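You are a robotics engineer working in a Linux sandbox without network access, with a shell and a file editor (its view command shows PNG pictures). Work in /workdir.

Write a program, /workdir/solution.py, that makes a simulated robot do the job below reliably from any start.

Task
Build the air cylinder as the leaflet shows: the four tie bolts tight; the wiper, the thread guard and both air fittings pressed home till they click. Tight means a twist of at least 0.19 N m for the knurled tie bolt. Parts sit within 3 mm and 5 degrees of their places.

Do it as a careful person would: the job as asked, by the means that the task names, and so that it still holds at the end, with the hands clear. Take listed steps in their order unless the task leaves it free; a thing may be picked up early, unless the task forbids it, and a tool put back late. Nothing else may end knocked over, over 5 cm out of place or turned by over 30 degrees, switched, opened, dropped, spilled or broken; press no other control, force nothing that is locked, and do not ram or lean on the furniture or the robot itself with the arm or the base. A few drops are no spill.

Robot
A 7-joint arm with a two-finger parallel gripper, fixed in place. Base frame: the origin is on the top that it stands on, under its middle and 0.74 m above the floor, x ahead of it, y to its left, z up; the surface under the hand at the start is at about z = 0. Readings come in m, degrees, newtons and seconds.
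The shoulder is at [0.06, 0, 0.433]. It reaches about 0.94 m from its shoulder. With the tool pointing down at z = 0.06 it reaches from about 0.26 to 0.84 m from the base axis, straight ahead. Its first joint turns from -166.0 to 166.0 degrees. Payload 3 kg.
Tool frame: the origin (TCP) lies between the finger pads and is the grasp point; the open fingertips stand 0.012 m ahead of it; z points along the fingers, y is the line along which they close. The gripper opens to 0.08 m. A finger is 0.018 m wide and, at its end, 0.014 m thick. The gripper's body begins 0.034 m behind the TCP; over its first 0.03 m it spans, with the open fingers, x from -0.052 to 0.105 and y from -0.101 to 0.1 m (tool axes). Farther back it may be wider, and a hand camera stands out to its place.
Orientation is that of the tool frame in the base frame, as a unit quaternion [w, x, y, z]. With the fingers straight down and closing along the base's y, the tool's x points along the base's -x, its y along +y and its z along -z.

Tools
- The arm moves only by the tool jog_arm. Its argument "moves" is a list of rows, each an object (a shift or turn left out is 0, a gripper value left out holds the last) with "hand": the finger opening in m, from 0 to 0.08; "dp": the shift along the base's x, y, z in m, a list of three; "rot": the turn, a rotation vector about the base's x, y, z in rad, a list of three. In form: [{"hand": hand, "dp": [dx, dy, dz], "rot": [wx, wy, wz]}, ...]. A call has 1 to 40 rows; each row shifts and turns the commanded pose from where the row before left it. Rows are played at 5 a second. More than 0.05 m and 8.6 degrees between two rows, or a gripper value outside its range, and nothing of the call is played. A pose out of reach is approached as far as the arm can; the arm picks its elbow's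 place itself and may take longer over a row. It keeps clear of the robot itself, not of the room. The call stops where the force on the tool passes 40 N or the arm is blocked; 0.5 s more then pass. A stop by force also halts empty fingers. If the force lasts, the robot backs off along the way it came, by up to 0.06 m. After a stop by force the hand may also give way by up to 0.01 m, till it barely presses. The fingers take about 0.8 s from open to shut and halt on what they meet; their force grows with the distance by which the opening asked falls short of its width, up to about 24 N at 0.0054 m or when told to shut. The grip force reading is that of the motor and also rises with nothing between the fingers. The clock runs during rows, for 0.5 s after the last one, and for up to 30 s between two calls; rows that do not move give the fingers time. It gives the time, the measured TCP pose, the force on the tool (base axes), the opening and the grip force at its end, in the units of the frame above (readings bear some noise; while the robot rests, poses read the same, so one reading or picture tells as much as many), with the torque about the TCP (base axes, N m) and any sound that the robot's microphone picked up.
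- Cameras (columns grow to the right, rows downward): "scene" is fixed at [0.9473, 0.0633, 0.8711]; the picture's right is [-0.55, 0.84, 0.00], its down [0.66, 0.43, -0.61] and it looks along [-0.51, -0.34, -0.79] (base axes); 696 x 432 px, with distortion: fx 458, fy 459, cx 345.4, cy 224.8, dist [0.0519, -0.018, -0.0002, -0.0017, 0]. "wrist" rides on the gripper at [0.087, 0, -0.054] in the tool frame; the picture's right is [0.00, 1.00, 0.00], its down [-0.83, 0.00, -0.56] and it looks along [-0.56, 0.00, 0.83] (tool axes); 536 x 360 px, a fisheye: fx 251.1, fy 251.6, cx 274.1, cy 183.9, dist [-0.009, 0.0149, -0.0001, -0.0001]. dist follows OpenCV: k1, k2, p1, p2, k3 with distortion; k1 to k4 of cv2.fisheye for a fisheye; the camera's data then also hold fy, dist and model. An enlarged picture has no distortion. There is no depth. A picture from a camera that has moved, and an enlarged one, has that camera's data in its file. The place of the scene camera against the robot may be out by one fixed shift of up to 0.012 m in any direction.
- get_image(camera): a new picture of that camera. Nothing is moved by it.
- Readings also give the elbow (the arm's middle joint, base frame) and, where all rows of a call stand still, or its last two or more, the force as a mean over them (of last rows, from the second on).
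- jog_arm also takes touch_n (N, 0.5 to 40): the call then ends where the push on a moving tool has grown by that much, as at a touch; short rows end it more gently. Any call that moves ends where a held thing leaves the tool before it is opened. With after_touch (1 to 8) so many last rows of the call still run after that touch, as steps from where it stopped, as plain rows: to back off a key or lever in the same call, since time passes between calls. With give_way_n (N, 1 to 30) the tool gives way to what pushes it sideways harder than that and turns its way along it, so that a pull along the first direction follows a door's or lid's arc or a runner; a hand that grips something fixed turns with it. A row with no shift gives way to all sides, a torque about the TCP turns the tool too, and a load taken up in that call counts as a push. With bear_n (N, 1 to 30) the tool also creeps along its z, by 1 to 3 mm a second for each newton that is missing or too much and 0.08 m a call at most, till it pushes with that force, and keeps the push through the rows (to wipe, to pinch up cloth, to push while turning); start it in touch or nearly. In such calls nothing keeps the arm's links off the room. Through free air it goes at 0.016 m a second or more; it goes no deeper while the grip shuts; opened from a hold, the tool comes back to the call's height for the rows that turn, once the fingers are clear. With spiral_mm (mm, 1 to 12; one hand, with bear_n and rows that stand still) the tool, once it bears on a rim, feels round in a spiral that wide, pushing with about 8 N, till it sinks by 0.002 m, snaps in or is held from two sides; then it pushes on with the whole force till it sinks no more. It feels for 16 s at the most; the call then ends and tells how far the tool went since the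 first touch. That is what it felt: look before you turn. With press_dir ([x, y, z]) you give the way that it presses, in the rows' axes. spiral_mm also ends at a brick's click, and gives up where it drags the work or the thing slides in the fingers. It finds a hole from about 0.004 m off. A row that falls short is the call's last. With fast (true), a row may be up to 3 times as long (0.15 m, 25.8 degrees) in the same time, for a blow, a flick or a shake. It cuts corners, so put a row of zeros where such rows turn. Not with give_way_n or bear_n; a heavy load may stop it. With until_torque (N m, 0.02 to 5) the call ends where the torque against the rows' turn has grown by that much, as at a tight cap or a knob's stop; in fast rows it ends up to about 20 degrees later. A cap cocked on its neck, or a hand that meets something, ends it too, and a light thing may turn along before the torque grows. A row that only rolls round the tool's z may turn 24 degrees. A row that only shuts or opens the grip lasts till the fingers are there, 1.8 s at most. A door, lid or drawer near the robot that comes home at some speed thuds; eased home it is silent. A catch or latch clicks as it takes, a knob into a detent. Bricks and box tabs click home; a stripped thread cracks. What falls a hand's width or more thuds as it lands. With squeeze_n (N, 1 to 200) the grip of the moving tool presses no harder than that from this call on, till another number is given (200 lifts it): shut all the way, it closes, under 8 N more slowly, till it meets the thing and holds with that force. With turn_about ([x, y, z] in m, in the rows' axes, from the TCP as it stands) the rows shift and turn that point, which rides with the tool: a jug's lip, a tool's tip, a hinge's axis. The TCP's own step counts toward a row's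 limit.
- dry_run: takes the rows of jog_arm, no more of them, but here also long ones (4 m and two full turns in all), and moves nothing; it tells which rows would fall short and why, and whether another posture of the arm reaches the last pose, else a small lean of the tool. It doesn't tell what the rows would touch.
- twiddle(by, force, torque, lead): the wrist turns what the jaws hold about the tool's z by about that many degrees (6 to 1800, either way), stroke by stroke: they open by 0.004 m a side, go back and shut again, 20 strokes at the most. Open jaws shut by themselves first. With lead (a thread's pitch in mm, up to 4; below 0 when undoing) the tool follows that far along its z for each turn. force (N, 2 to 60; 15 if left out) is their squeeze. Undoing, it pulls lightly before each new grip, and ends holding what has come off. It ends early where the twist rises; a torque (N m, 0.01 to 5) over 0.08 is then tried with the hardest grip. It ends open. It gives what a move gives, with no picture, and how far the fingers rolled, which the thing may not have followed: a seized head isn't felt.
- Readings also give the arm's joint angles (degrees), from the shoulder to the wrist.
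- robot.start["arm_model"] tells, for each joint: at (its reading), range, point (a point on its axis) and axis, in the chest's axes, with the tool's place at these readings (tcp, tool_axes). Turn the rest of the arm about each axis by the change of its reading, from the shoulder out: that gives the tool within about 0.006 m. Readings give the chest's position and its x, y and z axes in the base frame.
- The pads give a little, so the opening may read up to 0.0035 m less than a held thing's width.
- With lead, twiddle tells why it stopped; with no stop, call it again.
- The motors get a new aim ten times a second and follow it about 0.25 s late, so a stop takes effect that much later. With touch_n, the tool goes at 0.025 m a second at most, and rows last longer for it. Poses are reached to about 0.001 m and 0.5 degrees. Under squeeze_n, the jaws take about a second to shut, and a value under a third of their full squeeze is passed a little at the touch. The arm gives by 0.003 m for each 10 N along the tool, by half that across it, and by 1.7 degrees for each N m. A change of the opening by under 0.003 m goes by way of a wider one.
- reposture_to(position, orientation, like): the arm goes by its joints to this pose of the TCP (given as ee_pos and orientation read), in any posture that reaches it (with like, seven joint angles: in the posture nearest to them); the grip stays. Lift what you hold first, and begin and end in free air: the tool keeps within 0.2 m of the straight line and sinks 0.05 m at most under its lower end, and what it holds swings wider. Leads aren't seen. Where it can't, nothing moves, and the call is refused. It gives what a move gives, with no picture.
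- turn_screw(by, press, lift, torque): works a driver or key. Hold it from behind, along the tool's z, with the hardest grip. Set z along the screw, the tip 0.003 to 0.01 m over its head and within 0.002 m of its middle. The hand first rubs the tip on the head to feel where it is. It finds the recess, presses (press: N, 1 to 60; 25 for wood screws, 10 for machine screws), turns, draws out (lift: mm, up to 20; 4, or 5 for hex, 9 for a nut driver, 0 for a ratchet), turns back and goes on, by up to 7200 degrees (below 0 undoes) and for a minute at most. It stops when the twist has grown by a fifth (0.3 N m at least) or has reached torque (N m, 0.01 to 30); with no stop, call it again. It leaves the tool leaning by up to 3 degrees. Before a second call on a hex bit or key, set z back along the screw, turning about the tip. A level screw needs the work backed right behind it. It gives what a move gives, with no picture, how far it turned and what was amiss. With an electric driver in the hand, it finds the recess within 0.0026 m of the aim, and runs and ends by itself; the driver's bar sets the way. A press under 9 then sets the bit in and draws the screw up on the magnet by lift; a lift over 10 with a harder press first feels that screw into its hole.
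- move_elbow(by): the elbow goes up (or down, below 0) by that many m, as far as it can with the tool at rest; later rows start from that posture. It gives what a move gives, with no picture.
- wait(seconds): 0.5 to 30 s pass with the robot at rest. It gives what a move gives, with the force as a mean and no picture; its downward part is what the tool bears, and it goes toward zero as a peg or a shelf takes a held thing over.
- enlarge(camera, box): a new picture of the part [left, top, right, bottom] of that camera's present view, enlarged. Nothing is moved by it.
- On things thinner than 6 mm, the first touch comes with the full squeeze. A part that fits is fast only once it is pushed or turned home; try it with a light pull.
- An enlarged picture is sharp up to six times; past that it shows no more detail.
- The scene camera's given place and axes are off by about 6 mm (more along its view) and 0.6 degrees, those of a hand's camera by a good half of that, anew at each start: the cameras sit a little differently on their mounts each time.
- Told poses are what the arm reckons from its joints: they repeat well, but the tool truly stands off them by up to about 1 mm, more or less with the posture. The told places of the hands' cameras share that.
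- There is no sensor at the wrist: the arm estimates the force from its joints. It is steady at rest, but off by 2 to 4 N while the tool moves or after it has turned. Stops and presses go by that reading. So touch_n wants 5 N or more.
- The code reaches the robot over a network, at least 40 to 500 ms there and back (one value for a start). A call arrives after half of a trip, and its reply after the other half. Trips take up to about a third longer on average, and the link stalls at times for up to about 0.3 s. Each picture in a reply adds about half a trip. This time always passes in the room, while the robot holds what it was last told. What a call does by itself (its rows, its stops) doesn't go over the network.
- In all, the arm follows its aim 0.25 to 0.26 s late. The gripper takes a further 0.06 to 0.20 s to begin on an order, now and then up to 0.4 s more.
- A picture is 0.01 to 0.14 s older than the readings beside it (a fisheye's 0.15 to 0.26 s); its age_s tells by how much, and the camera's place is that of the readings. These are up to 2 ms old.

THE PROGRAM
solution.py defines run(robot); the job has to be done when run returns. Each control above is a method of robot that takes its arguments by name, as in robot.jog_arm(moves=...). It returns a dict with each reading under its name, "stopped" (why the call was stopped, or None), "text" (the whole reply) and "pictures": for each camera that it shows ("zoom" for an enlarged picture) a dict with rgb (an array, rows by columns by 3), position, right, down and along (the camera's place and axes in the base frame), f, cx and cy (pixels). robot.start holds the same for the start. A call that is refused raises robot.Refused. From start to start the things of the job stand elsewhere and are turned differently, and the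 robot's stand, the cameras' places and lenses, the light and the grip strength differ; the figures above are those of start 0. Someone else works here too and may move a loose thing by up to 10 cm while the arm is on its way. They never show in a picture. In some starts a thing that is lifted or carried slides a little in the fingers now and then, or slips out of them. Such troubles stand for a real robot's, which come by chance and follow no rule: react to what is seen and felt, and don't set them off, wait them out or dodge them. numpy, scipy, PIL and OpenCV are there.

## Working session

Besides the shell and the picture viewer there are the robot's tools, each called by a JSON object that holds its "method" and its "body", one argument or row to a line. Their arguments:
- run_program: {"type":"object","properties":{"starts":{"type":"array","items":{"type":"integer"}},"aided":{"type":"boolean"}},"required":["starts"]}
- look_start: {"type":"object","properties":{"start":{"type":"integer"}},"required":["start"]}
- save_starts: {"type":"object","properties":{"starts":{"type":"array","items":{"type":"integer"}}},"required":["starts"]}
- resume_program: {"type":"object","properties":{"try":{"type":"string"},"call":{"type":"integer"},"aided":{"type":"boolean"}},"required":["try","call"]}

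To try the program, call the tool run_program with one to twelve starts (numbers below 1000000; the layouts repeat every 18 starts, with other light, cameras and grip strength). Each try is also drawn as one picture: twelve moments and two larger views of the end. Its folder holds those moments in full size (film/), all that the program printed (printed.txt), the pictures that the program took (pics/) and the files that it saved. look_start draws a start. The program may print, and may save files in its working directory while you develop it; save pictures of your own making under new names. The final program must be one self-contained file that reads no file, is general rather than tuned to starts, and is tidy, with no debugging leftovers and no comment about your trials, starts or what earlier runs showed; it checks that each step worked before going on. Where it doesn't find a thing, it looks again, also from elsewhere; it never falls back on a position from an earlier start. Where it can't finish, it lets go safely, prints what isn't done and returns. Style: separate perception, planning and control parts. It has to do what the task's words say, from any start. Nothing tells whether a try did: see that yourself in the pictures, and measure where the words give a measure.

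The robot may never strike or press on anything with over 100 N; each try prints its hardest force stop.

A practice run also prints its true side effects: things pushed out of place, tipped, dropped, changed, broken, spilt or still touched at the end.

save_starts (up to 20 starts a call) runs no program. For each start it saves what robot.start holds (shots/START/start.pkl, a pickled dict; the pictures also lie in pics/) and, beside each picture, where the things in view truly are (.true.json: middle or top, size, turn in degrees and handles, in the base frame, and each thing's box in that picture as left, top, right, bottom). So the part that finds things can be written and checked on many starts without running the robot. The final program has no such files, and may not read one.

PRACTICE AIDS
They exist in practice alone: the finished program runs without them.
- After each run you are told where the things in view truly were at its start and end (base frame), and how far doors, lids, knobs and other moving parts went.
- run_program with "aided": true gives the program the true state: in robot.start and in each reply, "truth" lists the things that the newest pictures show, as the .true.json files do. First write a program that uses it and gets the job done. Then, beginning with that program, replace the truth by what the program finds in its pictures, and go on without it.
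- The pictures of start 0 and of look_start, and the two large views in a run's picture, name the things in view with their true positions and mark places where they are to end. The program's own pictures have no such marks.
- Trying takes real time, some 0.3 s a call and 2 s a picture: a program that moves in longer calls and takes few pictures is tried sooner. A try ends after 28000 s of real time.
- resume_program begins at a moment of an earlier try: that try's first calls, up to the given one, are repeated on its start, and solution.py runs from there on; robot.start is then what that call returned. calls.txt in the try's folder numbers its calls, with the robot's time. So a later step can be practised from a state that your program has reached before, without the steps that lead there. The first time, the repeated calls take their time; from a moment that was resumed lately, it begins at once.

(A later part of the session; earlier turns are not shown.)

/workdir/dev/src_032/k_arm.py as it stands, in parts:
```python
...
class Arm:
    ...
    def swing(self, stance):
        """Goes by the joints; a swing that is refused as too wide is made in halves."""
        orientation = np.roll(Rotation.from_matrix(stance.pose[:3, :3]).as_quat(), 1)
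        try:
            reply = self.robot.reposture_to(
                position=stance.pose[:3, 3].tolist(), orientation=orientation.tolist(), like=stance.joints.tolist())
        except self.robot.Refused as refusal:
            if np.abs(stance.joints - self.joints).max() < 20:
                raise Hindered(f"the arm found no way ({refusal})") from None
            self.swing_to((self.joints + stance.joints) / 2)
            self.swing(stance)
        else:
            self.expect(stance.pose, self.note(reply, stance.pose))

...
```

{"method": "run_program", "body": {
  "starts": [227,228,229,230,231,232,233,234,235,236,237,238]
}}

```text
start 227: the program ran to its end; ended at 2001 s after 604 calls; force stops 0; side effects: none; picture: runs/032_start227/film.png
truly, at the start (base frame, m): barrel seal middle [0.181, 0.41, 0.012], turned -99.0 degrees; yellow end stop middle [0.264, 0.752, 0.007], turned -2.0 degrees; cylinder barrel middle [0.303, 0.604, 0.045], turned 112.0 degrees; piston rod middle [0.149, 0.568, 0.075], turned 76.0 degrees; sensor ring middle [0.449, 0.308, 0.005], turned -162.0 degrees; stroke spacer middle [0.5, 0.57, 0.009], turned -103.0 degrees; bumper ring middle [0.512, 0.291, 0.005], turned 175.0 degrees; cylinder head middle [0.123, 0.264, 0.021], turned 24.0 degrees; bronze rod bush middle [0.356, -0.128, 0.014], turned -177.0 degrees; knurled tie bolt middle [0.514, 0.13, 0.077], turned -90.0 degrees; knurled tie bolt middle [0.514, 0.067, 0.077], turned -90.0 degrees; knurled tie bolt middle [0.515, 0.01, 0.077], turned -90.0 degrees; knurled tie bolt middle [0.514, -0.053, 0.077], turned -90.0 degrees; rod wiper middle [0.251, -0.069, 0.009], turned 72.0 degrees; red thread guard middle [0.28, 0.687, 0.01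], turned 50.0 degrees; green air fitting middle [0.455, 0.099, 0.045], turned -90.0 degrees
truly, at the end (base frame, m): barrel seal middle [0.33, 0.28, 0.029], turned -131.0 degrees; cylinder barrel middle [0.33, 0.28, 0.076], turned 131.0 degrees; cylinder head middle [0.33, 0.262, 0.135], turned -90.0 degrees; knurled tie bolt middle [0.296, 0.314, 0.097], turned -90.0 degrees; knurled tie bolt middle [0.364, 0.246, 0.097], turned -121.0 degrees; knurled tie bolt middle [0.296, 0.246, 0.097], turned -41.0 degrees; knurled tie bolt middle [0.364, 0.314, 0.097], turned -67.0 degrees; rod wiper middle [0.33, 0.28, 0.158], turned -118.0 degrees; red thread guard middle [0.33, 0.28, 0.182], turned 35.0 degrees; green air fitting middle [0.268, 0.28, 0.041], turned 175.0 degrees; yellow air fitting middle [0.33, 0.218, 0.144], turned -1.0 degrees; seal rest middle [0.181, 0.41, 0.005], turned -99.0 degrees; bolt stand middle [0.485, 0.039, 0.02], turned -90.0 degrees; air cylinder leaflet middle [0.653, 0.385, 0.133], turned -92.0 degrees
The cylinder is built.

start 228: the program ran to its end; ended at 1690 s after 521 calls; force stops 0; side effects: none; picture: runs/032_start228/film.png
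truly, at the start (base frame, m): barrel seal middle [0.438, 0.246, 0.012], turned -139.0 degrees; yellow end stop middle [0.692, 0.072, 0.007], turned -159.0 degrees; cylinder barrel middle [0.641, 0.18, 0.045], turned 50.0 degrees; piston rod middle [0.663, 0.341, 0.075], turned -92.0 degrees; sensor ring middle [0.762, 0.221, 0.005], turned 110.0 degrees; stroke spacer middle [0.446, 0.347, 0.009], turned -107.0 degrees; bumper ring middle [0.576, 0.011, 0.005], turned -104.0 degrees; cylinder head middle [0.509, -0.102, 0.021], turned -141.0 degrees; bronze rod bush middle [0.295, -0.047, 0.014], turned -108.0 degrees; knurled tie bolt middle [0.373, -0.177, 0.077], turned -139.0 degrees; knurled tie bolt middle [0.326, -0.217, 0.077], turned -139.0 degrees; knurled tie bolt middle [0.282, -0.256, 0.077], turned -139.0 degrees; knurled tie bolt middle [0.234, -0.296, 0.077], turned -139.0 degrees; rod wiper middle [0.3, 0.056, 0.009], turned -70.0 degrees; red thread guard middle [0.847, 0.112, 0.01], turned 73.0 degrees; green air fitting middle [0.311, -0.152, 0.045], turned -139.0 degrees
truly, at the end (base frame, m): barrel seal middle [0.466, 0.071, 0.029], turned -152.0 degrees; cylinder barrel middle [0.467, 0.071, 0.076], turned 55.0 degrees; piston rod middle [0.467, 0.071, 0.111], turned -106.0 degrees; cylinder head middle [0.454, 0.058, 0.135], turned -135.0 degrees; knurled tie bolt middle [0.467, 0.023, 0.097], turned -157.0 degrees; knurled tie bolt middle [0.515, 0.071, 0.097], turned -129.0 degrees; knurled tie bolt middle [0.419, 0.071, 0.097], turned -60.0 degrees; knurled tie bolt middle [0.467, 0.119, 0.097], turned -99.0 degrees; rod wiper middle [0.467, 0.071, 0.158], turned -34.0 degrees; red thread guard middle [0.467, 0.071, 0.182],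 turned -88.0 degrees; green air fitting middle [0.423, 0.115, 0.041], turned -150.0 degrees; yellow air fitting middle [0.423, 0.027, 0.145], turned 136.0 degrees; seal rest middle [0.437, 0.246, 0.005], turned -139.0 degrees; air cylinder leaflet middle [0.725, -0.142, 0.133], turned -135.0 degrees; bolt stand middle [0.285, -0.214, 0.02], turned -139.0 degrees
The cylinder is built.

start 229: the program ran to its end; ended at 1765 s after 561 calls; force stops 0; side effects: none; picture: runs/032_start229/film.png
truly, at the start (base frame, m): barrel seal middle [0.205, 0.544, 0.012], turned -81.0 degrees; yellow end stop middle [0.203, 0.694, 0.007], turned -23.0 degrees; cylinder barrel middle [0.418, 0.385, 0.045], turned -15.0 degrees; piston rod middle [0.351, 0.61, 0.075], turned 164.0 degrees; sensor ring middle [0.061, 0.536, 0.005], turned 173.0 degrees; stroke spacer middle [0.3, 0.498, 0.009], turned -174.0 degrees; bumper ring middle [0.4, 0.75, 0.005], turned -68.0 degrees; cylinder head middle [0.067, 0.355, 0.021], turned -143.0 degrees; bronze rod bush middle [0.203, 0.02, 0.014], turned -47.0 degrees; knurled tie bolt middle [0.41, 0.134, 0.077], turned -88.0 degrees; knurled tie bolt middle [0.411, 0.072, 0.077], turned -88.0 degrees; knurled tie bolt middle [0.414, 0.014, 0.077], turned -88.0 degrees; knurled tie bolt middle [0.415, -0.048, 0.077], turned -88.0 degrees; rod wiper middle [0.439, 0.228, 0.009], turned 121.0 degrees; red thread guard middle [0.379, 0.529, 0.01], turned -66.0 degrees; green air fitting middle [0.351, 0.102, 0.045], turned -88.0 degrees
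truly, at the end (base frame, m): cylinder barrel middle [0.28, 0.33, 0.076], turned -25.0 degrees; cylinder head middle [0.28, 0.312, 0.135], turned -90.0 degrees; knurled tie bolt middle [0.314, 0.296, 0.097], turned -105.0 degrees; knurled tie bolt middle [0.246, 0.296, 0.097], turned 15.0 degrees; knurled tie bolt middle [0.314, 0.364, 0.097], turned -66.0 degrees; knurled tie bolt middle [0.246, 0.364, 0.097], turned -40.0 degrees; rod wiper middle [0.28, 0.33, 0.158], turned 91.0 degrees; red thread guard middle [0.28, 0.33, 0.182], turned -60.0 degrees; green air fitting middle [0.218, 0.33, 0.041], turned -98.0 degrees; yellow air fitting middle [0.28, 0.268, 0.145], turned 15.0 degrees; seal rest middle [0.205, 0.545, 0.005], turned -81.0 degrees; bolt stand middle [0.383, 0.043, 0.02], turned -88.0 degrees; air cylinder leaflet middle [0.596, 0.373, 0.133], turned -89.0 degrees
tie bolt: it slipped out of the fingers
The cylinder is built.

start 230: the program ran to its end; ended at 1491 s after 646 calls; force stops 0; side effects: none; picture: runs/032_start230/film.png
truly, at the start (base frame, m): barrel seal middle [0.247, 0.516, 0.012], turned -80.0 degrees; yellow end stop middle [0.504, 0.328, 0.007], turned -57.0 degrees; cylinder barrel middle [0.287, 0.678, 0.045], turned -84.0 degrees; piston rod middle [0.413, 0.501, 0.075], turned -12.0 degrees; sensor ring middle [0.421, 0.595, 0.005], turned 153.0 degrees; stroke spacer middle [0.489, 0.465, 0.009], turned -163.0 degrees; bumper ring middle [0.261, 0.416, 0.005], turned -17.0 degrees; cylinder head middle [0.151, 0.343, 0.021], turned 101.0 degrees; bronze rod bush middle [0.2, -0.083, 0.014], turned 155.0 degrees; knurled tie bolt middle [0.389, 0.02, 0.077], turned -89.0 degrees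; knurled tie bolt middle [0.389, -0.043, 0.077], turned -89.0 degrees; knurled tie bolt middle [0.391, -0.101, 0.077], turned -89.0 degrees; knurled tie bolt middle [0.391, -0.163, 0.077], turned -89.0 degrees; rod wiper middle [0.315, 0.102, 0.009], turned 138.0 degrees; red thread guard middle [0.173, 0.632, 0.01], turned -90.0 degrees; green air fitting middle [0.33, -0.012, 0.045], turned -89.0 degrees
truly, at the end (base frame, m): cylinder barrel middle [0.33, 0.28, 0.077], turned -65.0 degrees; piston rod middle [0.33, 0.279, 0.111], turned -23.0 degrees; cylinder head middle [0.329, 0.262, 0.135], turned -96.0 degrees; bronze rod bush middle [0.2, -0.083, 0.014], turned 155.0 degrees; knurled tie bolt middle [0.09, 0.365, 0.008], turned 4.0 degrees; knurled tie bolt middle [0.389, -0.043, 0.077], turned -89.0 degrees; knurled tie bolt middle [0.391, -0.1, 0.077], turned -89.0 degrees; knurled tie bolt middle [0.391, -0.163, 0.077], turned -89.0 degrees; rod wiper middle [0.315, 0.102, 0.009], turned 138.0 degrees; red thread guard middle [0.173, 0.632, 0.01], turned -90.0 degrees; green air fitting middle [0.33, -0.012, 0.045], turned -89.0 degrees; yellow air fitting middle [0.331, -0.132, 0.045], turned -89.0 degrees; seal rest middle [0.248, 0.515, 0.005], turned -80.0 degrees
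cylinder head: it slipped out of the fingers
tie bolt: it does not sit in its place
tie bolt: the head is no longer in its place
tie bolt: it did not go in
tie bolt: it did not go in
tie bolt: it needs a new grip
tie bolt: it needs a new grip
tie bolt: it slipped out of the fingers
tie bolt: it slipped out of the fingers
tie bolt: it slipped out of the fingers
tie bolt: it needs a new grip
tie bolt: it needs a new grip
tie bolt: it did not go in
Not fitted: tie bolt, tie bolt, tie bolt, tie bolt, bronze rod bush, rod wiper, red thread guard, yellow air fitting, green air fitting; the tie bolts are not all tight.

start 231: the program ran to its end; ended at 1642 s after 529 calls; force stops 0; side effects: none; picture: runs/032_start231/film.png
truly, at the start (base frame, m): barrel seal middle [0.222, 0.539, 0.012], turned -90.0 degrees; yellow end stop middle [0.454, 0.729, 0.007], turned 0.0 degrees; cylinder barrel middle [0.159, 0.392, 0.045], turned -134.0 degrees; piston rod middle [0.376, 0.626, 0.075], turned 73.0 degrees; sensor ring middle [0.148, 0.722, 0.005], turned -119.0 degrees; stroke spacer middle [0.279, 0.698, 0.009], turned 172.0 degrees; bumper ring middle [0.288, 0.513, 0.005], turned -102.0 degrees; cylinder head middle [0.141, 0.266, 0.021], turned -81.0 degrees; bronze rod bush middle [0.315, 0.191, 0.014], turned 128.0 degrees; knurled tie bolt middle [0.491, 0.138, 0.077], turned -103.0 degrees; knurled tie bolt middle [0.476, 0.077, 0.077], turned -103.0 degrees; knurled tie bolt middle [0.464, 0.021, 0.077], turned -103.0 degrees; knurled tie bolt middle [0.448, -0.04, 0.077], turned -103.0 degrees; rod wiper middle [0.437, 0.242, 0.009], turned -42.0 degrees; red thread guard middle [0.207, 0.667, 0.01], turned -73.0 degrees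; green air fitting middle [0.426, 0.122, 0.045], turned -103.0 degrees
truly, at the end (base frame, m): barrel seal middle [0.33, 0.38, 0.029], turned -108.0 degrees; cylinder barrel middle [0.33, 0.38, 0.076], turned -115.0 degrees; cylinder head middle [0.33, 0.362, 0.135], turned -90.0 degrees; knurled tie bolt middle [0.364, 0.346, 0.097], turned 179.0 degrees; knurled tie bolt middle [0.296, 0.414, 0.097], turned -88.0 degrees; knurled tie bolt middle [0.364, 0.414, 0.097], turned -71.0 degrees; knurled tie bolt middle [0.296, 0.346, 0.097], turned -37.0 degrees; rod wiper middle [0.33, 0.38, 0.158], turned -42.0 degrees; red thread guard middle [0.33, 0.38, 0.182], turned -48.0 degrees; green air fitting middle [0.268, 0.38, 0.041], turned -49.0 degrees; yellow air fitting middle [0.33, 0.318, 0.145], turned -4.0 degrees; seal rest middle [0.222, 0.539, 0.005], turned -89.0 degrees; air cylinder leaflet middle [0.594, 0.449, 0.133], turned -89.0 degrees
yellow end stop: it, or a part in its way, first had to be moved
The cylinder is built.

start 232: the program ran to its end; ended at 1749 s after 525 calls; force stops 0; side effects: none; picture: runs/032_start232/film.png
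truly, at the start (base frame, m): barrel seal middle [0.109, 0.451, 0.012], turned -95.0 degrees; yellow end stop middle [0.315, 0.646, 0.007], turned -174.0 degrees; cylinder barrel middle [0.209, 0.718, 0.045], turned 90.0 degrees; piston rod middle [0.352, 0.577, 0.075], turned 161.0 degrees; sensor ring middle [0.433, 0.293, 0.005], turned -113.0 degrees; stroke spacer middle [0.562, 0.542, 0.009], turned 122.0 degrees; bumper ring middle [0.446, 0.423, 0.005], turned 65.0 degrees; cylinder head middle [0.247, 0.133, 0.021], turned -116.0 degrees; bronze rod bush middle [0.201, -0.043, 0.014], turned -127.0 degrees; knurled tie bolt middle [0.415, 0.121, 0.077], turned -90.0 degrees; knurled tie bolt middle [0.414, 0.058, 0.077], turned -90.0 degrees; knurled tie bolt middle [0.415, 0.001, 0.077], turned -90.0 degrees; knurled tie bolt middle [0.414, -0.062, 0.077], turned -90.0 degrees; rod wiper middle [0.333, -0.149, 0.009], turned -19.0 degrees; red thread guard middle [0.239, 0.598, 0.01], turned 18.0 degrees; green air fitting middle [0.355, 0.09, 0.045], turned -90.0 degrees
truly, at the end (base frame, m): barrel seal middle [0.28, 0.33, 0.029], turned -120.0 degrees; cylinder barrel middle [0.28, 0.33, 0.076], turned -158.0 degrees; piston rod middle [0.281, 0.33, 0.111], turned 156.0 degrees; cylinder head middle [0.28, 0.312, 0.135], turned -90.0 degrees; knurled tie bolt middle [0.314, 0.296, 0.097], turned -102.0 degrees; knurled tie bolt middle [0.246, 0.296, 0.097], turned -41.0 degrees; knurled tie bolt middle [0.314, 0.364, 0.097], turned -62.0 degrees; knurled tie bolt middle [0.246, 0.364, 0.097], turned -58.0 degrees; rod wiper middle [0.28, 0.33, 0.158], turned 60.0 degrees; red thread guard middle [0.281, 0.33, 0.182], turned 42.0 degrees;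 green air fitting middle [0.218, 0.33, 0.041], turned -115.0 degrees; yellow air fitting middle [0.28, 0.268, 0.145], turned 171.0 degrees; seal rest middle [0.11, 0.451, 0.005], turned -95.0 degrees; air cylinder leaflet middle [0.591, 0.276, 0.133], turned -91.0 degrees; bolt stand middle [0.385, 0.03, 0.02], turned -90.0 degrees
The cylinder is built.

start 233: the program ran to its end; ended at 1697 s after 530 calls; force stops 0; side effects: none; picture: runs/032_start233/film.png
truly, at the start (base frame, m): barrel seal middle [0.492, 0.17, 0.012], turned -99.0 degrees; yellow end stop middle [0.671, 0.081, 0.007], turned 106.0 degrees; cylinder barrel middle [0.793, 0.081, 0.045], turned 148.0 degrees; piston rod middle [0.356, 0.123, 0.075], turned -107.0 degrees; sensor ring middle [0.736, 0.215, 0.005], turned -125.0 degrees; stroke spacer middle [0.633, 0.009, 0.009], turned 68.0 degrees; bumper ring middle [0.832, 0.151, 0.005], turned 60.0 degrees; cylinder head middle [0.539, -0.101, 0.021], turned 70.0 degrees; knurled tie bolt middle [0.376, -0.354, 0.077], turned -153.0 degrees; knurled tie bolt middle [0.32, -0.382, 0.077], turned -153.0 degrees; knurled tie bolt middle [0.269, -0.408, 0.077], turned -153.0 degrees; knurled tie bolt middle [0.213, -0.436, 0.077], turned -153.0 degrees; red thread guard middle [0.611, 0.3, 0.01], turned 4.0 degrees; green air fitting middle [0.322, -0.315, 0.045], turned -153.0 degrees; yellow air fitting middle [0.215, -0.369, 0.045], turned -153.0 degrees; seal rest middle [0.492, 0.17, 0.005], turned -99.0 degrees
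truly, at the end (base frame, m): barrel seal middle [0.432, -0.035, 0.029], turned -129.0 degrees; cylinder barrel middle [0.431, -0.035, 0.076], turned 83.0 degrees; cylinder head middle [0.419, -0.048, 0.135], turned -135.0 degrees; knurled tie bolt middle [0.383, -0.035, 0.097], turned -105.0 degrees; knurled tie bolt middle [0.479, -0.035, 0.097], turned -119.0 degrees; knurled tie bolt middle [0.431, 0.013, 0.097], turned -130.0 degrees; knurled tie bolt middle [0.431, -0.083, 0.097], turned -158.0 degrees; rod wiper middle [0.431, -0.035, 0.158], turned 58.0 degrees; red thread guard middle [0.431, -0.035, 0.182], turned -26.0 degrees; green air fitting middle [0.388, 0.008, 0.041], turned -98.0 degrees; yellow air fitting middle [0.388, -0.079, 0.145], turned 132.0 degrees; seal rest middle [0.491, 0.17, 0.005], turned -99.0 degrees; air cylinder leaflet middle [0.68, -0.228, 0.133], turned -133.0 degrees
The cylinder is built.

start 234: the program ran to its end; ended at 1648 s after 519 calls; force stops 0; side effects: none; picture: runs/032_start234/film.png
truly, at the start (base frame, m): barrel seal middle [0.505, -0.178, 0.012], turned -179.0 degrees; yellow end stop middle [0.591, -0.311, 0.007], turned 67.0 degrees; cylinder barrel middle [0.395, -0.448, 0.045], turned -4.0 degrees; piston rod middle [0.784, -0.301, 0.075], turned -168.0 degrees; sensor ring middle [0.671, -0.472, 0.005], turned 78.0 degrees; stroke spacer middle [0.506, -0.079, 0.009], turned 67.0 degrees; bumper ring middle [0.73, -0.228, 0.005], turned -95.0 degrees; cylinder head middle [0.359, -0.16, 0.021], turned -158.0 degrees; bronze rod bush middle [-0.008, -0.422, 0.014], turned -109.0 degrees; knurled tie bolt middle [0.26, -0.41, 0.077], turned -167.0 degrees; knurled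 tie bolt middle [0.199, -0.423, 0.077], turned -167.0 degrees; knurled tie bolt middle [0.143, -0.437, 0.077], turned -167.0 degrees; knurled tie bolt middle [0.082, -0.45, 0.077], turned -167.0 degrees; rod wiper middle [0.18, -0.267, 0.009], turned 95.0 degrees; red thread guard middle [0.507, -0.46, 0.01], turned -45.0 degrees; green air fitting middle [0.217, -0.359, 0.045], turned -167.0 degrees
truly, at the end (base frame, m): cylinder barrel middle [0.43, -0.33, 0.076], turned 16.0 degrees; cylinder head middle [0.412, -0.33, 0.135], turned -180.0 degrees; knurled tie bolt middle [0.396, -0.364, 0.097], turned 165.0 degrees; knurled tie bolt middle [0.464, -0.296, 0.097], turned -173.0 degrees; knurled tie bolt middle [0.396, -0.296, 0.097], turned -129.0 degrees; knurled tie bolt middle [0.464, -0.364, 0.097], turned -156.0 degrees; rod wiper middle [0.43, -0.33, 0.158], turned 105.0 degrees; red thread guard middle [0.43, -0.33, 0.182], turned 0.0 degrees; green air fitting middle [0.43, -0.268, 0.041], turned -157.0 degrees; yellow air fitting middle [0.368, -0.33, 0.145], turned -87.0 degrees; seal rest middle [0.506, -0.177, 0.005], turned -179.0 degrees; bolt stand middle [0.165, -0.401, 0.02], turned -167.0 degrees; air cylinder leaflet middle [0.381, -0.628, 0.133], turned 175.0 degrees
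The cylinder is built.

start 235: the program ran to its end; ended at 1507 s after 506 calls; force stops 0; side effects: none; picture: runs/032_start235/film.png
truly, at the start (base frame, m): barrel seal middle [0.144, 0.618, 0.012], turned -122.0 degrees; yellow end stop middle [0.036, 0.673, 0.007], turned 37.0 degrees; cylinder barrel middle [0.434, 0.646, 0.045], turned 66.0 degrees; piston rod middle [0.358, 0.785, 0.075], turned 151.0 degrees; sensor ring middle [0.167, 0.8, 0.005], turned 117.0 degrees; stroke spacer middle [0.314, 0.664, 0.009], turned -71.0 degrees; bumper ring middle [0.494, 0.486, 0.005], turned 81.0 degrees; cylinder head middle [0.146, 0.462, 0.021], turned -24.0 degrees; bronze rod bush middle [0.48, 0.222, 0.014], turned 127.0 degrees; knurled tie bolt middle [0.411, 0.272, 0.077], turned -107.0 degrees; knurled tie bolt middle [0.391, 0.213, 0.077], turned -107.0 degrees; knurled tie bolt middle [0.375, 0.157, 0.077], turned -107.0 degrees; knurled tie bolt middle [0.356, 0.098, 0.077], turned -107.0 degrees; rod wiper middle [0.561, 0.14, 0.009], turned -39.0 degrees; red thread guard middle [0.248, 0.727, 0.01], turned -13.0 degrees; green air fitting middle [0.344, 0.26, 0.045], turned -107.0 degrees
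truly, at the end (base frame, m): cylinder barrel middle [0.33, 0.48, 0.076], turned 116.0 degrees; cylinder head middle [0.33, 0.462, 0.135], turned -90.0 degrees; knurled tie bolt middle [0.364, 0.446, 0.097], turned -135.0 degrees; knurled tie bolt middle [0.296, 0.446, 0.097], turned -64.0 degrees; knurled tie bolt middle [0.296, 0.514, 0.097], turned -90.0 degrees; knurled tie bolt middle [0.364, 0.514, 0.097], turned -97.0 degrees; rod wiper middle [0.33, 0.48, 0.158], turned 20.0 degrees; red thread guard middle [0.33, 0.48, 0.182], turned -38.0 degrees; green air fitting middle [0.268, 0.48, 0.041], turned -87.0 degrees; yellow air fitting middle [0.33, 0.419, 0.144], turned -58.0 degrees; seal rest middle [0.144, 0.618, 0.005], turned -122.0 degrees; bolt stand middle [0.355, 0.194, 0.02], turned -107.0 degrees; air cylinder leaflet middle [0.646, 0.436, 0.133], turned -91.0 degrees
The cylinder is built.

start 236: the program ran to its end; ended at 1616 s after 537 calls; force stops 0; side effects: none; picture: runs/032_start236/film.png
truly, at the start (base frame, m): barrel seal middle [0.263, 0.469, 0.012], turned -130.0 degrees; yellow end stop middle [0.289, 0.731, 0.007], turned 128.0 degrees; cylinder barrel middle [0.431, 0.179, 0.045], turned -123.0 degrees; piston rod middle [0.377, 0.471, 0.075], turned 115.0 degrees; sensor ring middle [0.145, 0.284, 0.005], turned 23.0 degrees; stroke spacer middle [0.395, 0.276, 0.009], turned -176.0 degrees; bumper ring middle [0.393, 0.57, 0.005], turned -69.0 degrees; cylinder head middle [0.238, 0.078, 0.021], turned 30.0 degrees; bronze rod bush middle [0.451, -0.192, 0.014], turned -53.0 degrees; knurled tie bolt middle [0.432, 0.063, 0.077], turned -94.0 degrees; knurled tie bolt middle [0.428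, 0.0, 0.077], turned -94.0 degrees; knurled tie bolt middle [0.425, -0.057, 0.077], turned -94.0 degrees; knurled tie bolt middle [0.42, -0.119, 0.077], turned -94.0 degrees; rod wiper middle [0.218, -0.105, 0.009], turned -32.0 degrees; red thread guard middle [0.427, 0.627, 0.01], turned 146.0 degrees; green air fitting middle [0.371, 0.036, 0.045], turned -94.0 degrees
truly, at the end (base frame, m): cylinder barrel middle [0.28, 0.28, 0.076], turned 137.0 degrees; cylinder head middle [0.28, 0.262, 0.135], turned -90.0 degrees; knurled tie bolt middle [0.246, 0.314, 0.097], turned -69.0 degrees; knurled tie bolt middle [0.314, 0.314, 0.097], turned -71.0 degrees; knurled tie bolt middle [0.246, 0.246, 0.097], turned -22.0 degrees; knurled tie bolt middle [0.314, 0.246, 0.097], turned -128.0 degrees; rod wiper middle [0.28, 0.28, 0.158], turned -2.0 degrees; red thread guard middle [0.28, 0.281, 0.182], turned 112.0 degrees; green air fitting middle [0.218, 0.28, 0.041], turned -38.0 degrees; yellow air fitting middle [0.28, 0.218, 0.144], turned -104.0 degrees; seal rest middle [0.263, 0.469, 0.005], turned -130.0 degrees; air cylinder leaflet middle [0.597, 0.311, 0.133], turned -89.0 degrees; bolt stand middle [0.397, -0.026, 0.02], turned -94.0 degrees
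The cylinder is built.

start 237: the program ran to its end; ended at 1550 s after 513 calls; force stops 0; side effects: none; picture: runs/032_start237/film.png
truly, at the start (base frame, m): barrel seal middle [0.28, 0.506, 0.012], turned -105.0 degrees; yellow end stop middle [0.193, 0.373, 0.007], turned 66.0 degrees; cylinder barrel middle [0.448, 0.533, 0.045], turned -180.0 degrees; piston rod middle [0.515, 0.664, 0.075], turned -62.0 degrees; sensor ring middle [0.415, 0.645, 0.005], turned -3.0 degrees; stroke spacer middle [0.484, 0.321, 0.009], turned 133.0 degrees; bumper ring middle [0.185, 0.633, 0.005], turned 137.0 degrees; cylinder head middle [0.468, 0.227, 0.021], turned -3.0 degrees; bronze rod bush middle [0.179, 0.261, 0.014], turned -71.0 degrees; knurled tie bolt middle [0.438, 0.131, 0.077], turned -92.0 degrees; knurled tie bolt middle [0.435, 0.068, 0.077], turned -92.0 degrees; knurled tie bolt middle [0.434, 0.011, 0.077], turned -92.0 degrees; knurled tie bolt middle [0.431, -0.052, 0.077], turned -92.0 degrees; rod wiper middle [0.61, -0.015, 0.009], turned -60.0 degrees; red thread guard middle [0.156, 0.447, 0.01], turned 180.0 degrees; green air fitting middle [0.377, 0.102, 0.045], turned -92.0 degrees
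truly, at the end (base frame, m): cylinder barrel middle [0.33, 0.33, 0.076], turned -140.0 degrees; piston rod middle [0.33, 0.33, 0.111], turned -78.0 degrees; cylinder head middle [0.33, 0.312, 0.135], turned -90.0 degrees; knurled tie bolt middle [0.364, 0.296, 0.097], turned -98.0 degrees; knurled tie bolt middle [0.296, 0.364, 0.097], turned -104.0 degrees; knurled tie bolt middle [0.364, 0.364, 0.097], turned -69.0 degrees; knurled tie bolt middle [0.296, 0.296, 0.097], turned -15.0 degrees; rod wiper middle [0.33, 0.33, 0.158], turned -10.0 degrees; red thread guard middle [0.33, 0.33, 0.182], turned 104.0 degrees; green air fitting middle [0.268, 0.33, 0.041], turned -117.0 degrees; yellow air fitting middle [0.33, 0.268, 0.145], turned 99.0 degrees; seal rest middle [0.281, 0.506, 0.005], turned -105.0 degrees; bolt stand middle [0.405, 0.041, 0.02], turned -92.0 degrees; air cylinder leaflet middle [0.662, 0.393, 0.133], turned -90.0 degrees
The cylinder is built.

start 238: the program ran to its end; ended at 1945 s after 624 calls; force stops 0; side effects: none; picture: runs/032_start238/film.png
truly, at the start (base frame, m): barrel seal middle [0.25, 0.558, 0.012], turned -88.0 degrees; yellow end stop middle [0.168, 0.667, 0.007], turned 170.0 degrees; cylinder barrel middle [0.375, 0.686, 0.045], turned 100.0 degrees; piston rod middle [0.065, 0.697, 0.075], turned 5.0 degrees; sensor ring middle [0.476, 0.52, 0.005], turned 53.0 degrees; stroke spacer middle [0.372, 0.605, 0.009], turned 93.0 degrees; bumper ring middle [0.548, 0.621, 0.005], turned -50.0 degrees; cylinder head middle [0.127, 0.333, 0.021], turned 50.0 degrees; bronze rod bush middle [0.331, 0.186, 0.014], turned -78.0 degrees; knurled tie bolt middle [0.454, 0.202, 0.077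], turned -82.0 degrees; knurled tie bolt middle [0.461, 0.14, 0.077], turned -82.0 degrees; knurled tie bolt middle [0.47, 0.083, 0.077], turned -82.0 degrees; knurled tie bolt middle [0.477, 0.021, 0.077], turned -82.0 degrees; rod wiper middle [0.191, 0.007, 0.009], turned 0.0 degrees; red thread guard middle [0.15, 0.567, 0.01], turned 2.0 degrees; green air fitting middle [0.399, 0.164, 0.045], turned -82.0 degrees
truly, at the end (base frame, m): cylinder barrel middle [0.33, 0.38, 0.076], turned 139.0 degrees; cylinder head middle [0.33, 0.362, 0.135], turned -90.0 degrees; knurled tie bolt middle [0.364, 0.346, 0.097], turned -116.0 degrees; knurled tie bolt middle [0.296, 0.414, 0.097], turned -74.0 degrees; knurled tie bolt middle [0.296, 0.346, 0.097], turned -29.0 degrees; knurled tie bolt middle [0.364, 0.414, 0.097], turned -44.0 degrees; rod wiper middle [0.33, 0.38, 0.158], turned 0.0 degrees; red thread guard middle [0.33, 0.381, 0.182], turned -33.0 degrees; green air fitting middle [0.268, 0.38, 0.041], turned -117.0 degrees; yellow air fitting middle [0.33, 0.319, 0.144], turned 178.0 degrees; seal rest middle [0.249, 0.558, 0.005], turned -89.0 degrees; bolt stand middle [0.436, 0.108, 0.02], turned -82.0 degrees; air cylinder leaflet middle [0.647, 0.367, 0.133], turned -92.0 degrees
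yellow end stop: it slipped out of the fingers
sensor ring: it is not where it was seen
bronze rod bush: it slipped out of the fingers
bronze rod bush: it needs a new grip
The cylinder is built.
```

View /workdir/runs/032_start230/film.png

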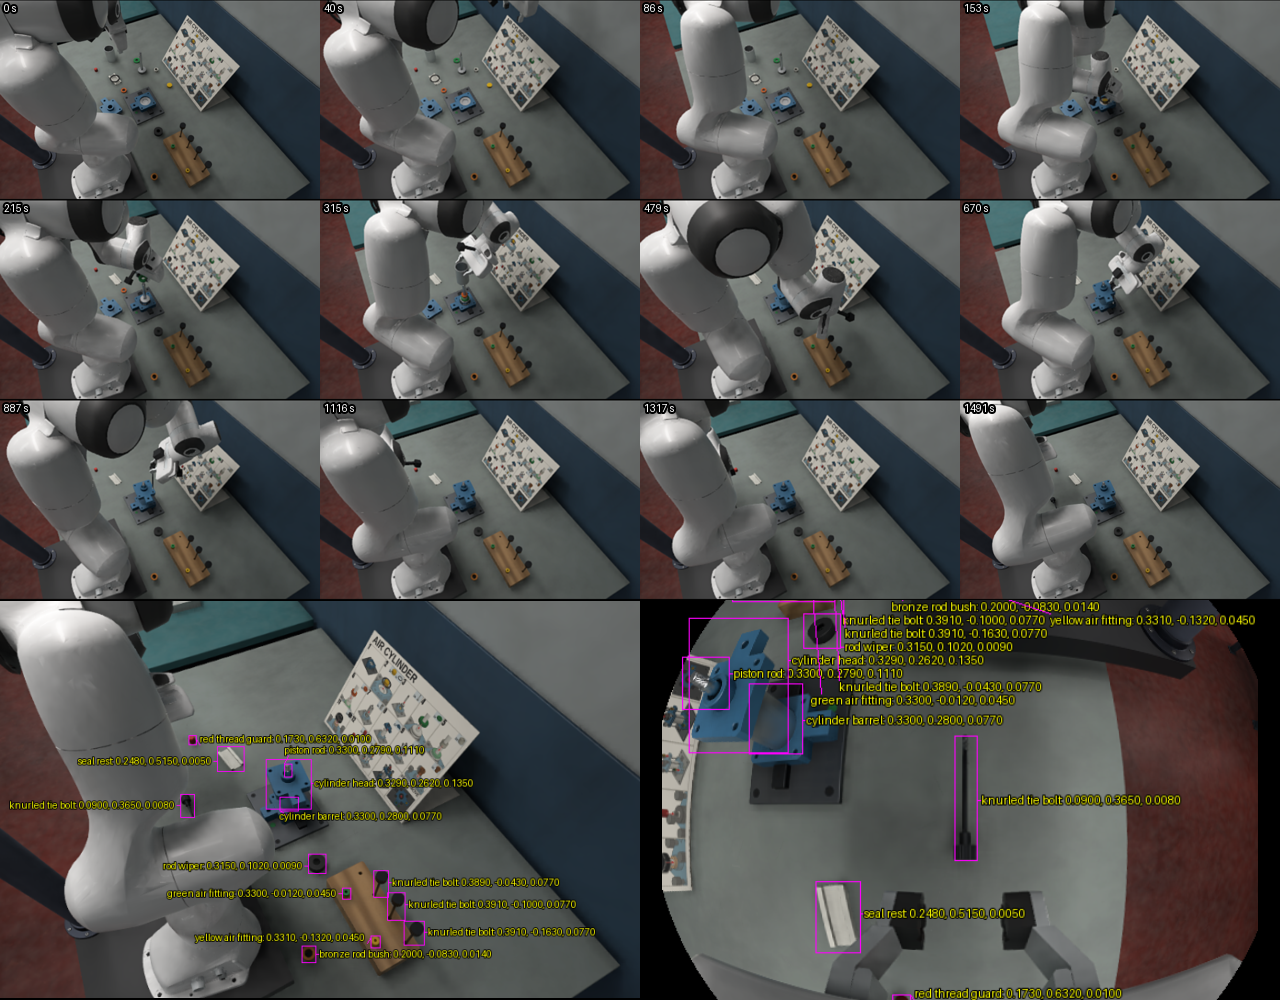

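```bash
cd /workdir && cat dev/rp.py; ls runs/032_start230/pics | grep -c zoom.png; sed -n '180,300p' runs/032_start230/calls.txt | cut -c1-60 | sed 's/ s / /; s/jog_arm/j/; s/reposture_to/R/; s/enlarge/E/' | tr '\n' ';'
```

```text
# replay of an undebugged run from its pictures
import sys,os; sys.path.insert(0,'/workdir/dev')
exec(open('/workdir/dev/lib.py').read())
np.set_printoptions(suppress=True,linewidth=200,precision=2)
def dbg(*a): print('   ',*a)
class R: pass
def replay(run):
    start=int(run.split('start')[1]); r=R()
    r.start=pickle.load(open(f'/workdir/shots/{start%18}/start.pkl','rb'))
    j=Job(r); files={int(os.path.basename(f).split('_')[0]):f for f in glob.glob(f'/workdir/runs/{run}/pics/*_zoom.png')}
    ns=sorted(files)
    def view(n,opening=.044):
        p=loadpic(files[n]); tool=camera_of(p)@inverse(j.camera.told_mount)
        v=View(p,tool,j.camera.mount,fingers_of(tool,opening)); v.n=n; return v
    c=f'/workdir/runs/{run}/rp.pkl'
    if os.path.exists(c):
        j.camera.mount,st,j.bench.table_colour,k=pickle.load(open(c,'rb'))
        for t,(p,s) in zip(j.bench.things,st): t.pose,t.support=p,s
    else:
        it=iter(ns); used=[]
        def look(*a): used.append(next(it)); return view(used[-1],.08)
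        j.look=look; j.visit=lambda *a,**k: True
        assert j.bench.find_base(look()); j.calibrate(); j.find_leaflet()
        for v in j.overviews(): j.bench.notice(v,.8)
        k=len(used); pickle.dump((j.camera.mount,[(t.pose,t.support) for t in j.bench.things],j.bench.table_colour,k),open(c,'wb'))
    return j,view,ns[k:]
164
180 316.0 j;181 325.6 j;182 326.8 j;183 326.9 E;184 328.5 j;185 329.8 j;186 336.3 j;187 338.5 R;188 339.7 wait;189 339.8 E;190 341.6 j;191 341.7 E;192 342.9 j;193 344.8 j;194 346.5 j;195 347.5 j;196 350.5 j;197 353.4 R;198 354.9 j;199 356.2 R;200 357.3 wait;201 357.4 E;202 389.2 R;203 390.4 wait;204 390.5 E;205 393.7 R;206 394.8 wait;207 394.9 E;208 426.0 j;209 427.2 j;210 433.9 R;211 435.1 wait;212 435.2 E;213 436.8 j;214 436.9 E;215 438.1 j;216 440.0 j;217 441.4 j;218 442.5 j;219 445.2 j;220 445.3 E;221 454.4 R;222 455.4 j;223 455.6 E;224 459.3 E;225 460.5 j;226 466.4 j;227 467.6 j;228 467.7 E;229 469.3 j;230 470.4 j;231 477.5 R;232 478.7 wait;233 478.8 E;234 480.2 j;235 480.3 E;236 481.4 j;237 483.4 j;238 484.6 j;239 486.2 j;240 488.6 j;241 490.4 R;242 491.7 j;243 491.8 E;244 492.3 E;245 493.8 j;246 501.8 j;247 503.0 j;248 503.1 E;249 504.6 j;250 506.5 R;251 507.6 wait;252 507.7 E;253 510.9 R;254 512.1 wait;255 512.2 E;256 513.8 R;257 515.0 wait;258 515.1 E;259 518.0 R;260 519.1 wait;261 519.3 E;262 541.3 j;263 548.9 R;264 550.0 wait;265 550.1 E;266 550.4 E;267 551.6 j;268 553.5 j;269 554.9 j;270 556.1 j;271 558.4 j;272 558.5 E;273 561.4 R;274 563.1 j;275 563.2 E;276 564.7 E;277 565.9 j;278 568.3 j;279 571.0 j;280 572.6 j;281 572.7 E;282 574.3 E;283 575.5 j;284 577.9 j;285 580.6 j;286 582.2 j;287 582.3 E;288 583.9 E;289 589.1 j;290 592.3 R;291 595.4 j;292 597.5 j;293 598.7 j;294 598.8 E;295 601.0 j;296 603.7 R;297 604.8 wait;298 604.9 E;299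 614.9 R;300 616.0 wait;
```

```bash
cd /workdir; cmp solution.py dev/final_032.py && echo same; wc -l solution.py src/*; cat dev/rp.py; cat runs/032_start230/printed.txt; ls runs/032_start230 | head; ls runs/032_start230/pics | wc -l
```

```text
same
  2185 solution.py
   107 src/a_head.py
   185 src/b_shapes.py
   115 src/c_parts.py
   161 src/d_view.py
   134 src/e_search.py
   290 src/f_bench.py
   105 src/g_kin.py
   173 src/h_plan.py
   163 src/i_grasp.py
   141 src/k_arm.py
   279 src/l_handler.py
   347 src/m_job.py
  4385 total
# replay of an undebugged run from its pictures
import sys,os; sys.path.insert(0,'/workdir/dev')
exec(open('/workdir/dev/lib.py').read())
np.set_printoptions(suppress=True,linewidth=200,precision=2)
def dbg(*a): print('   ',*a)
class R: pass
def replay(run):
    start=int(run.split('start')[1]); r=R()
    r.start=pickle.load(open(f'/workdir/shots/{start%18}/start.pkl','rb'))
    j=Job(r); files={int(os.path.basename(f).split('_')[0]):f for f in glob.glob(f'/workdir/runs/{run}/pics/*_zoom.png')}
    ns=sorted(files)
    def view(n,opening=.044):
        p=loadpic(files[n]); tool=camera_of(p)@inverse(j.camera.told_mount)
        v=View(p,tool,j.camera.mount,fingers_of(tool,opening)); v.n=n; return v
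    c=f'/workdir/runs/{run}/rp.pkl'
    if os.path.exists(c):
        j.camera.mount,st,j.bench.table_colour,k=pickle.load(open(c,'rb'))
        for t,(p,s) in zip(j.bench.things,st): t.pose,t.support=p,s
    else:
        it=iter(ns); used=[]
        def look(*a): used.append(next(it)); return view(used[-1],.08)
        j.look=look; j.visit=lambda *a,**k: True
        assert j.bench.find_base(look()); j.calibrate(); j.find_leaflet()
        for v in j.overviews(): j.bench.notice(v,.8)
        k=len(used); pickle.dump((j.camera.mount,[(t.pose,t.support) for t in j.bench.things],j.bench.table_colour,k),open(c,'wb'))
    return j,view,ns[k:]
cylinder head: it slipped out of the fingers
tie bolt: it does not sit in its place
tie bolt: the head is no longer in its place
tie bolt: it did not go in
tie bolt: it did not go in
tie bolt: it needs a new grip
tie bolt: it needs a new grip
tie bolt: it slipped out of the fingers
tie bolt: it slipped out of the fingers
tie bolt: it slipped out of the fingers
tie bolt: it needs a new grip
tie bolt: it needs a new grip
tie bolt: it did not go in
Not fitted: tie bolt, tie bolt, tie bolt, tie bolt, bronze rod bush, rod wiper, red thread guard, yellow air fitting, green air fitting; the tie bolts are not all tight.
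calls.txt
film
film.png
pics
printed.txt
solution.py
332
```

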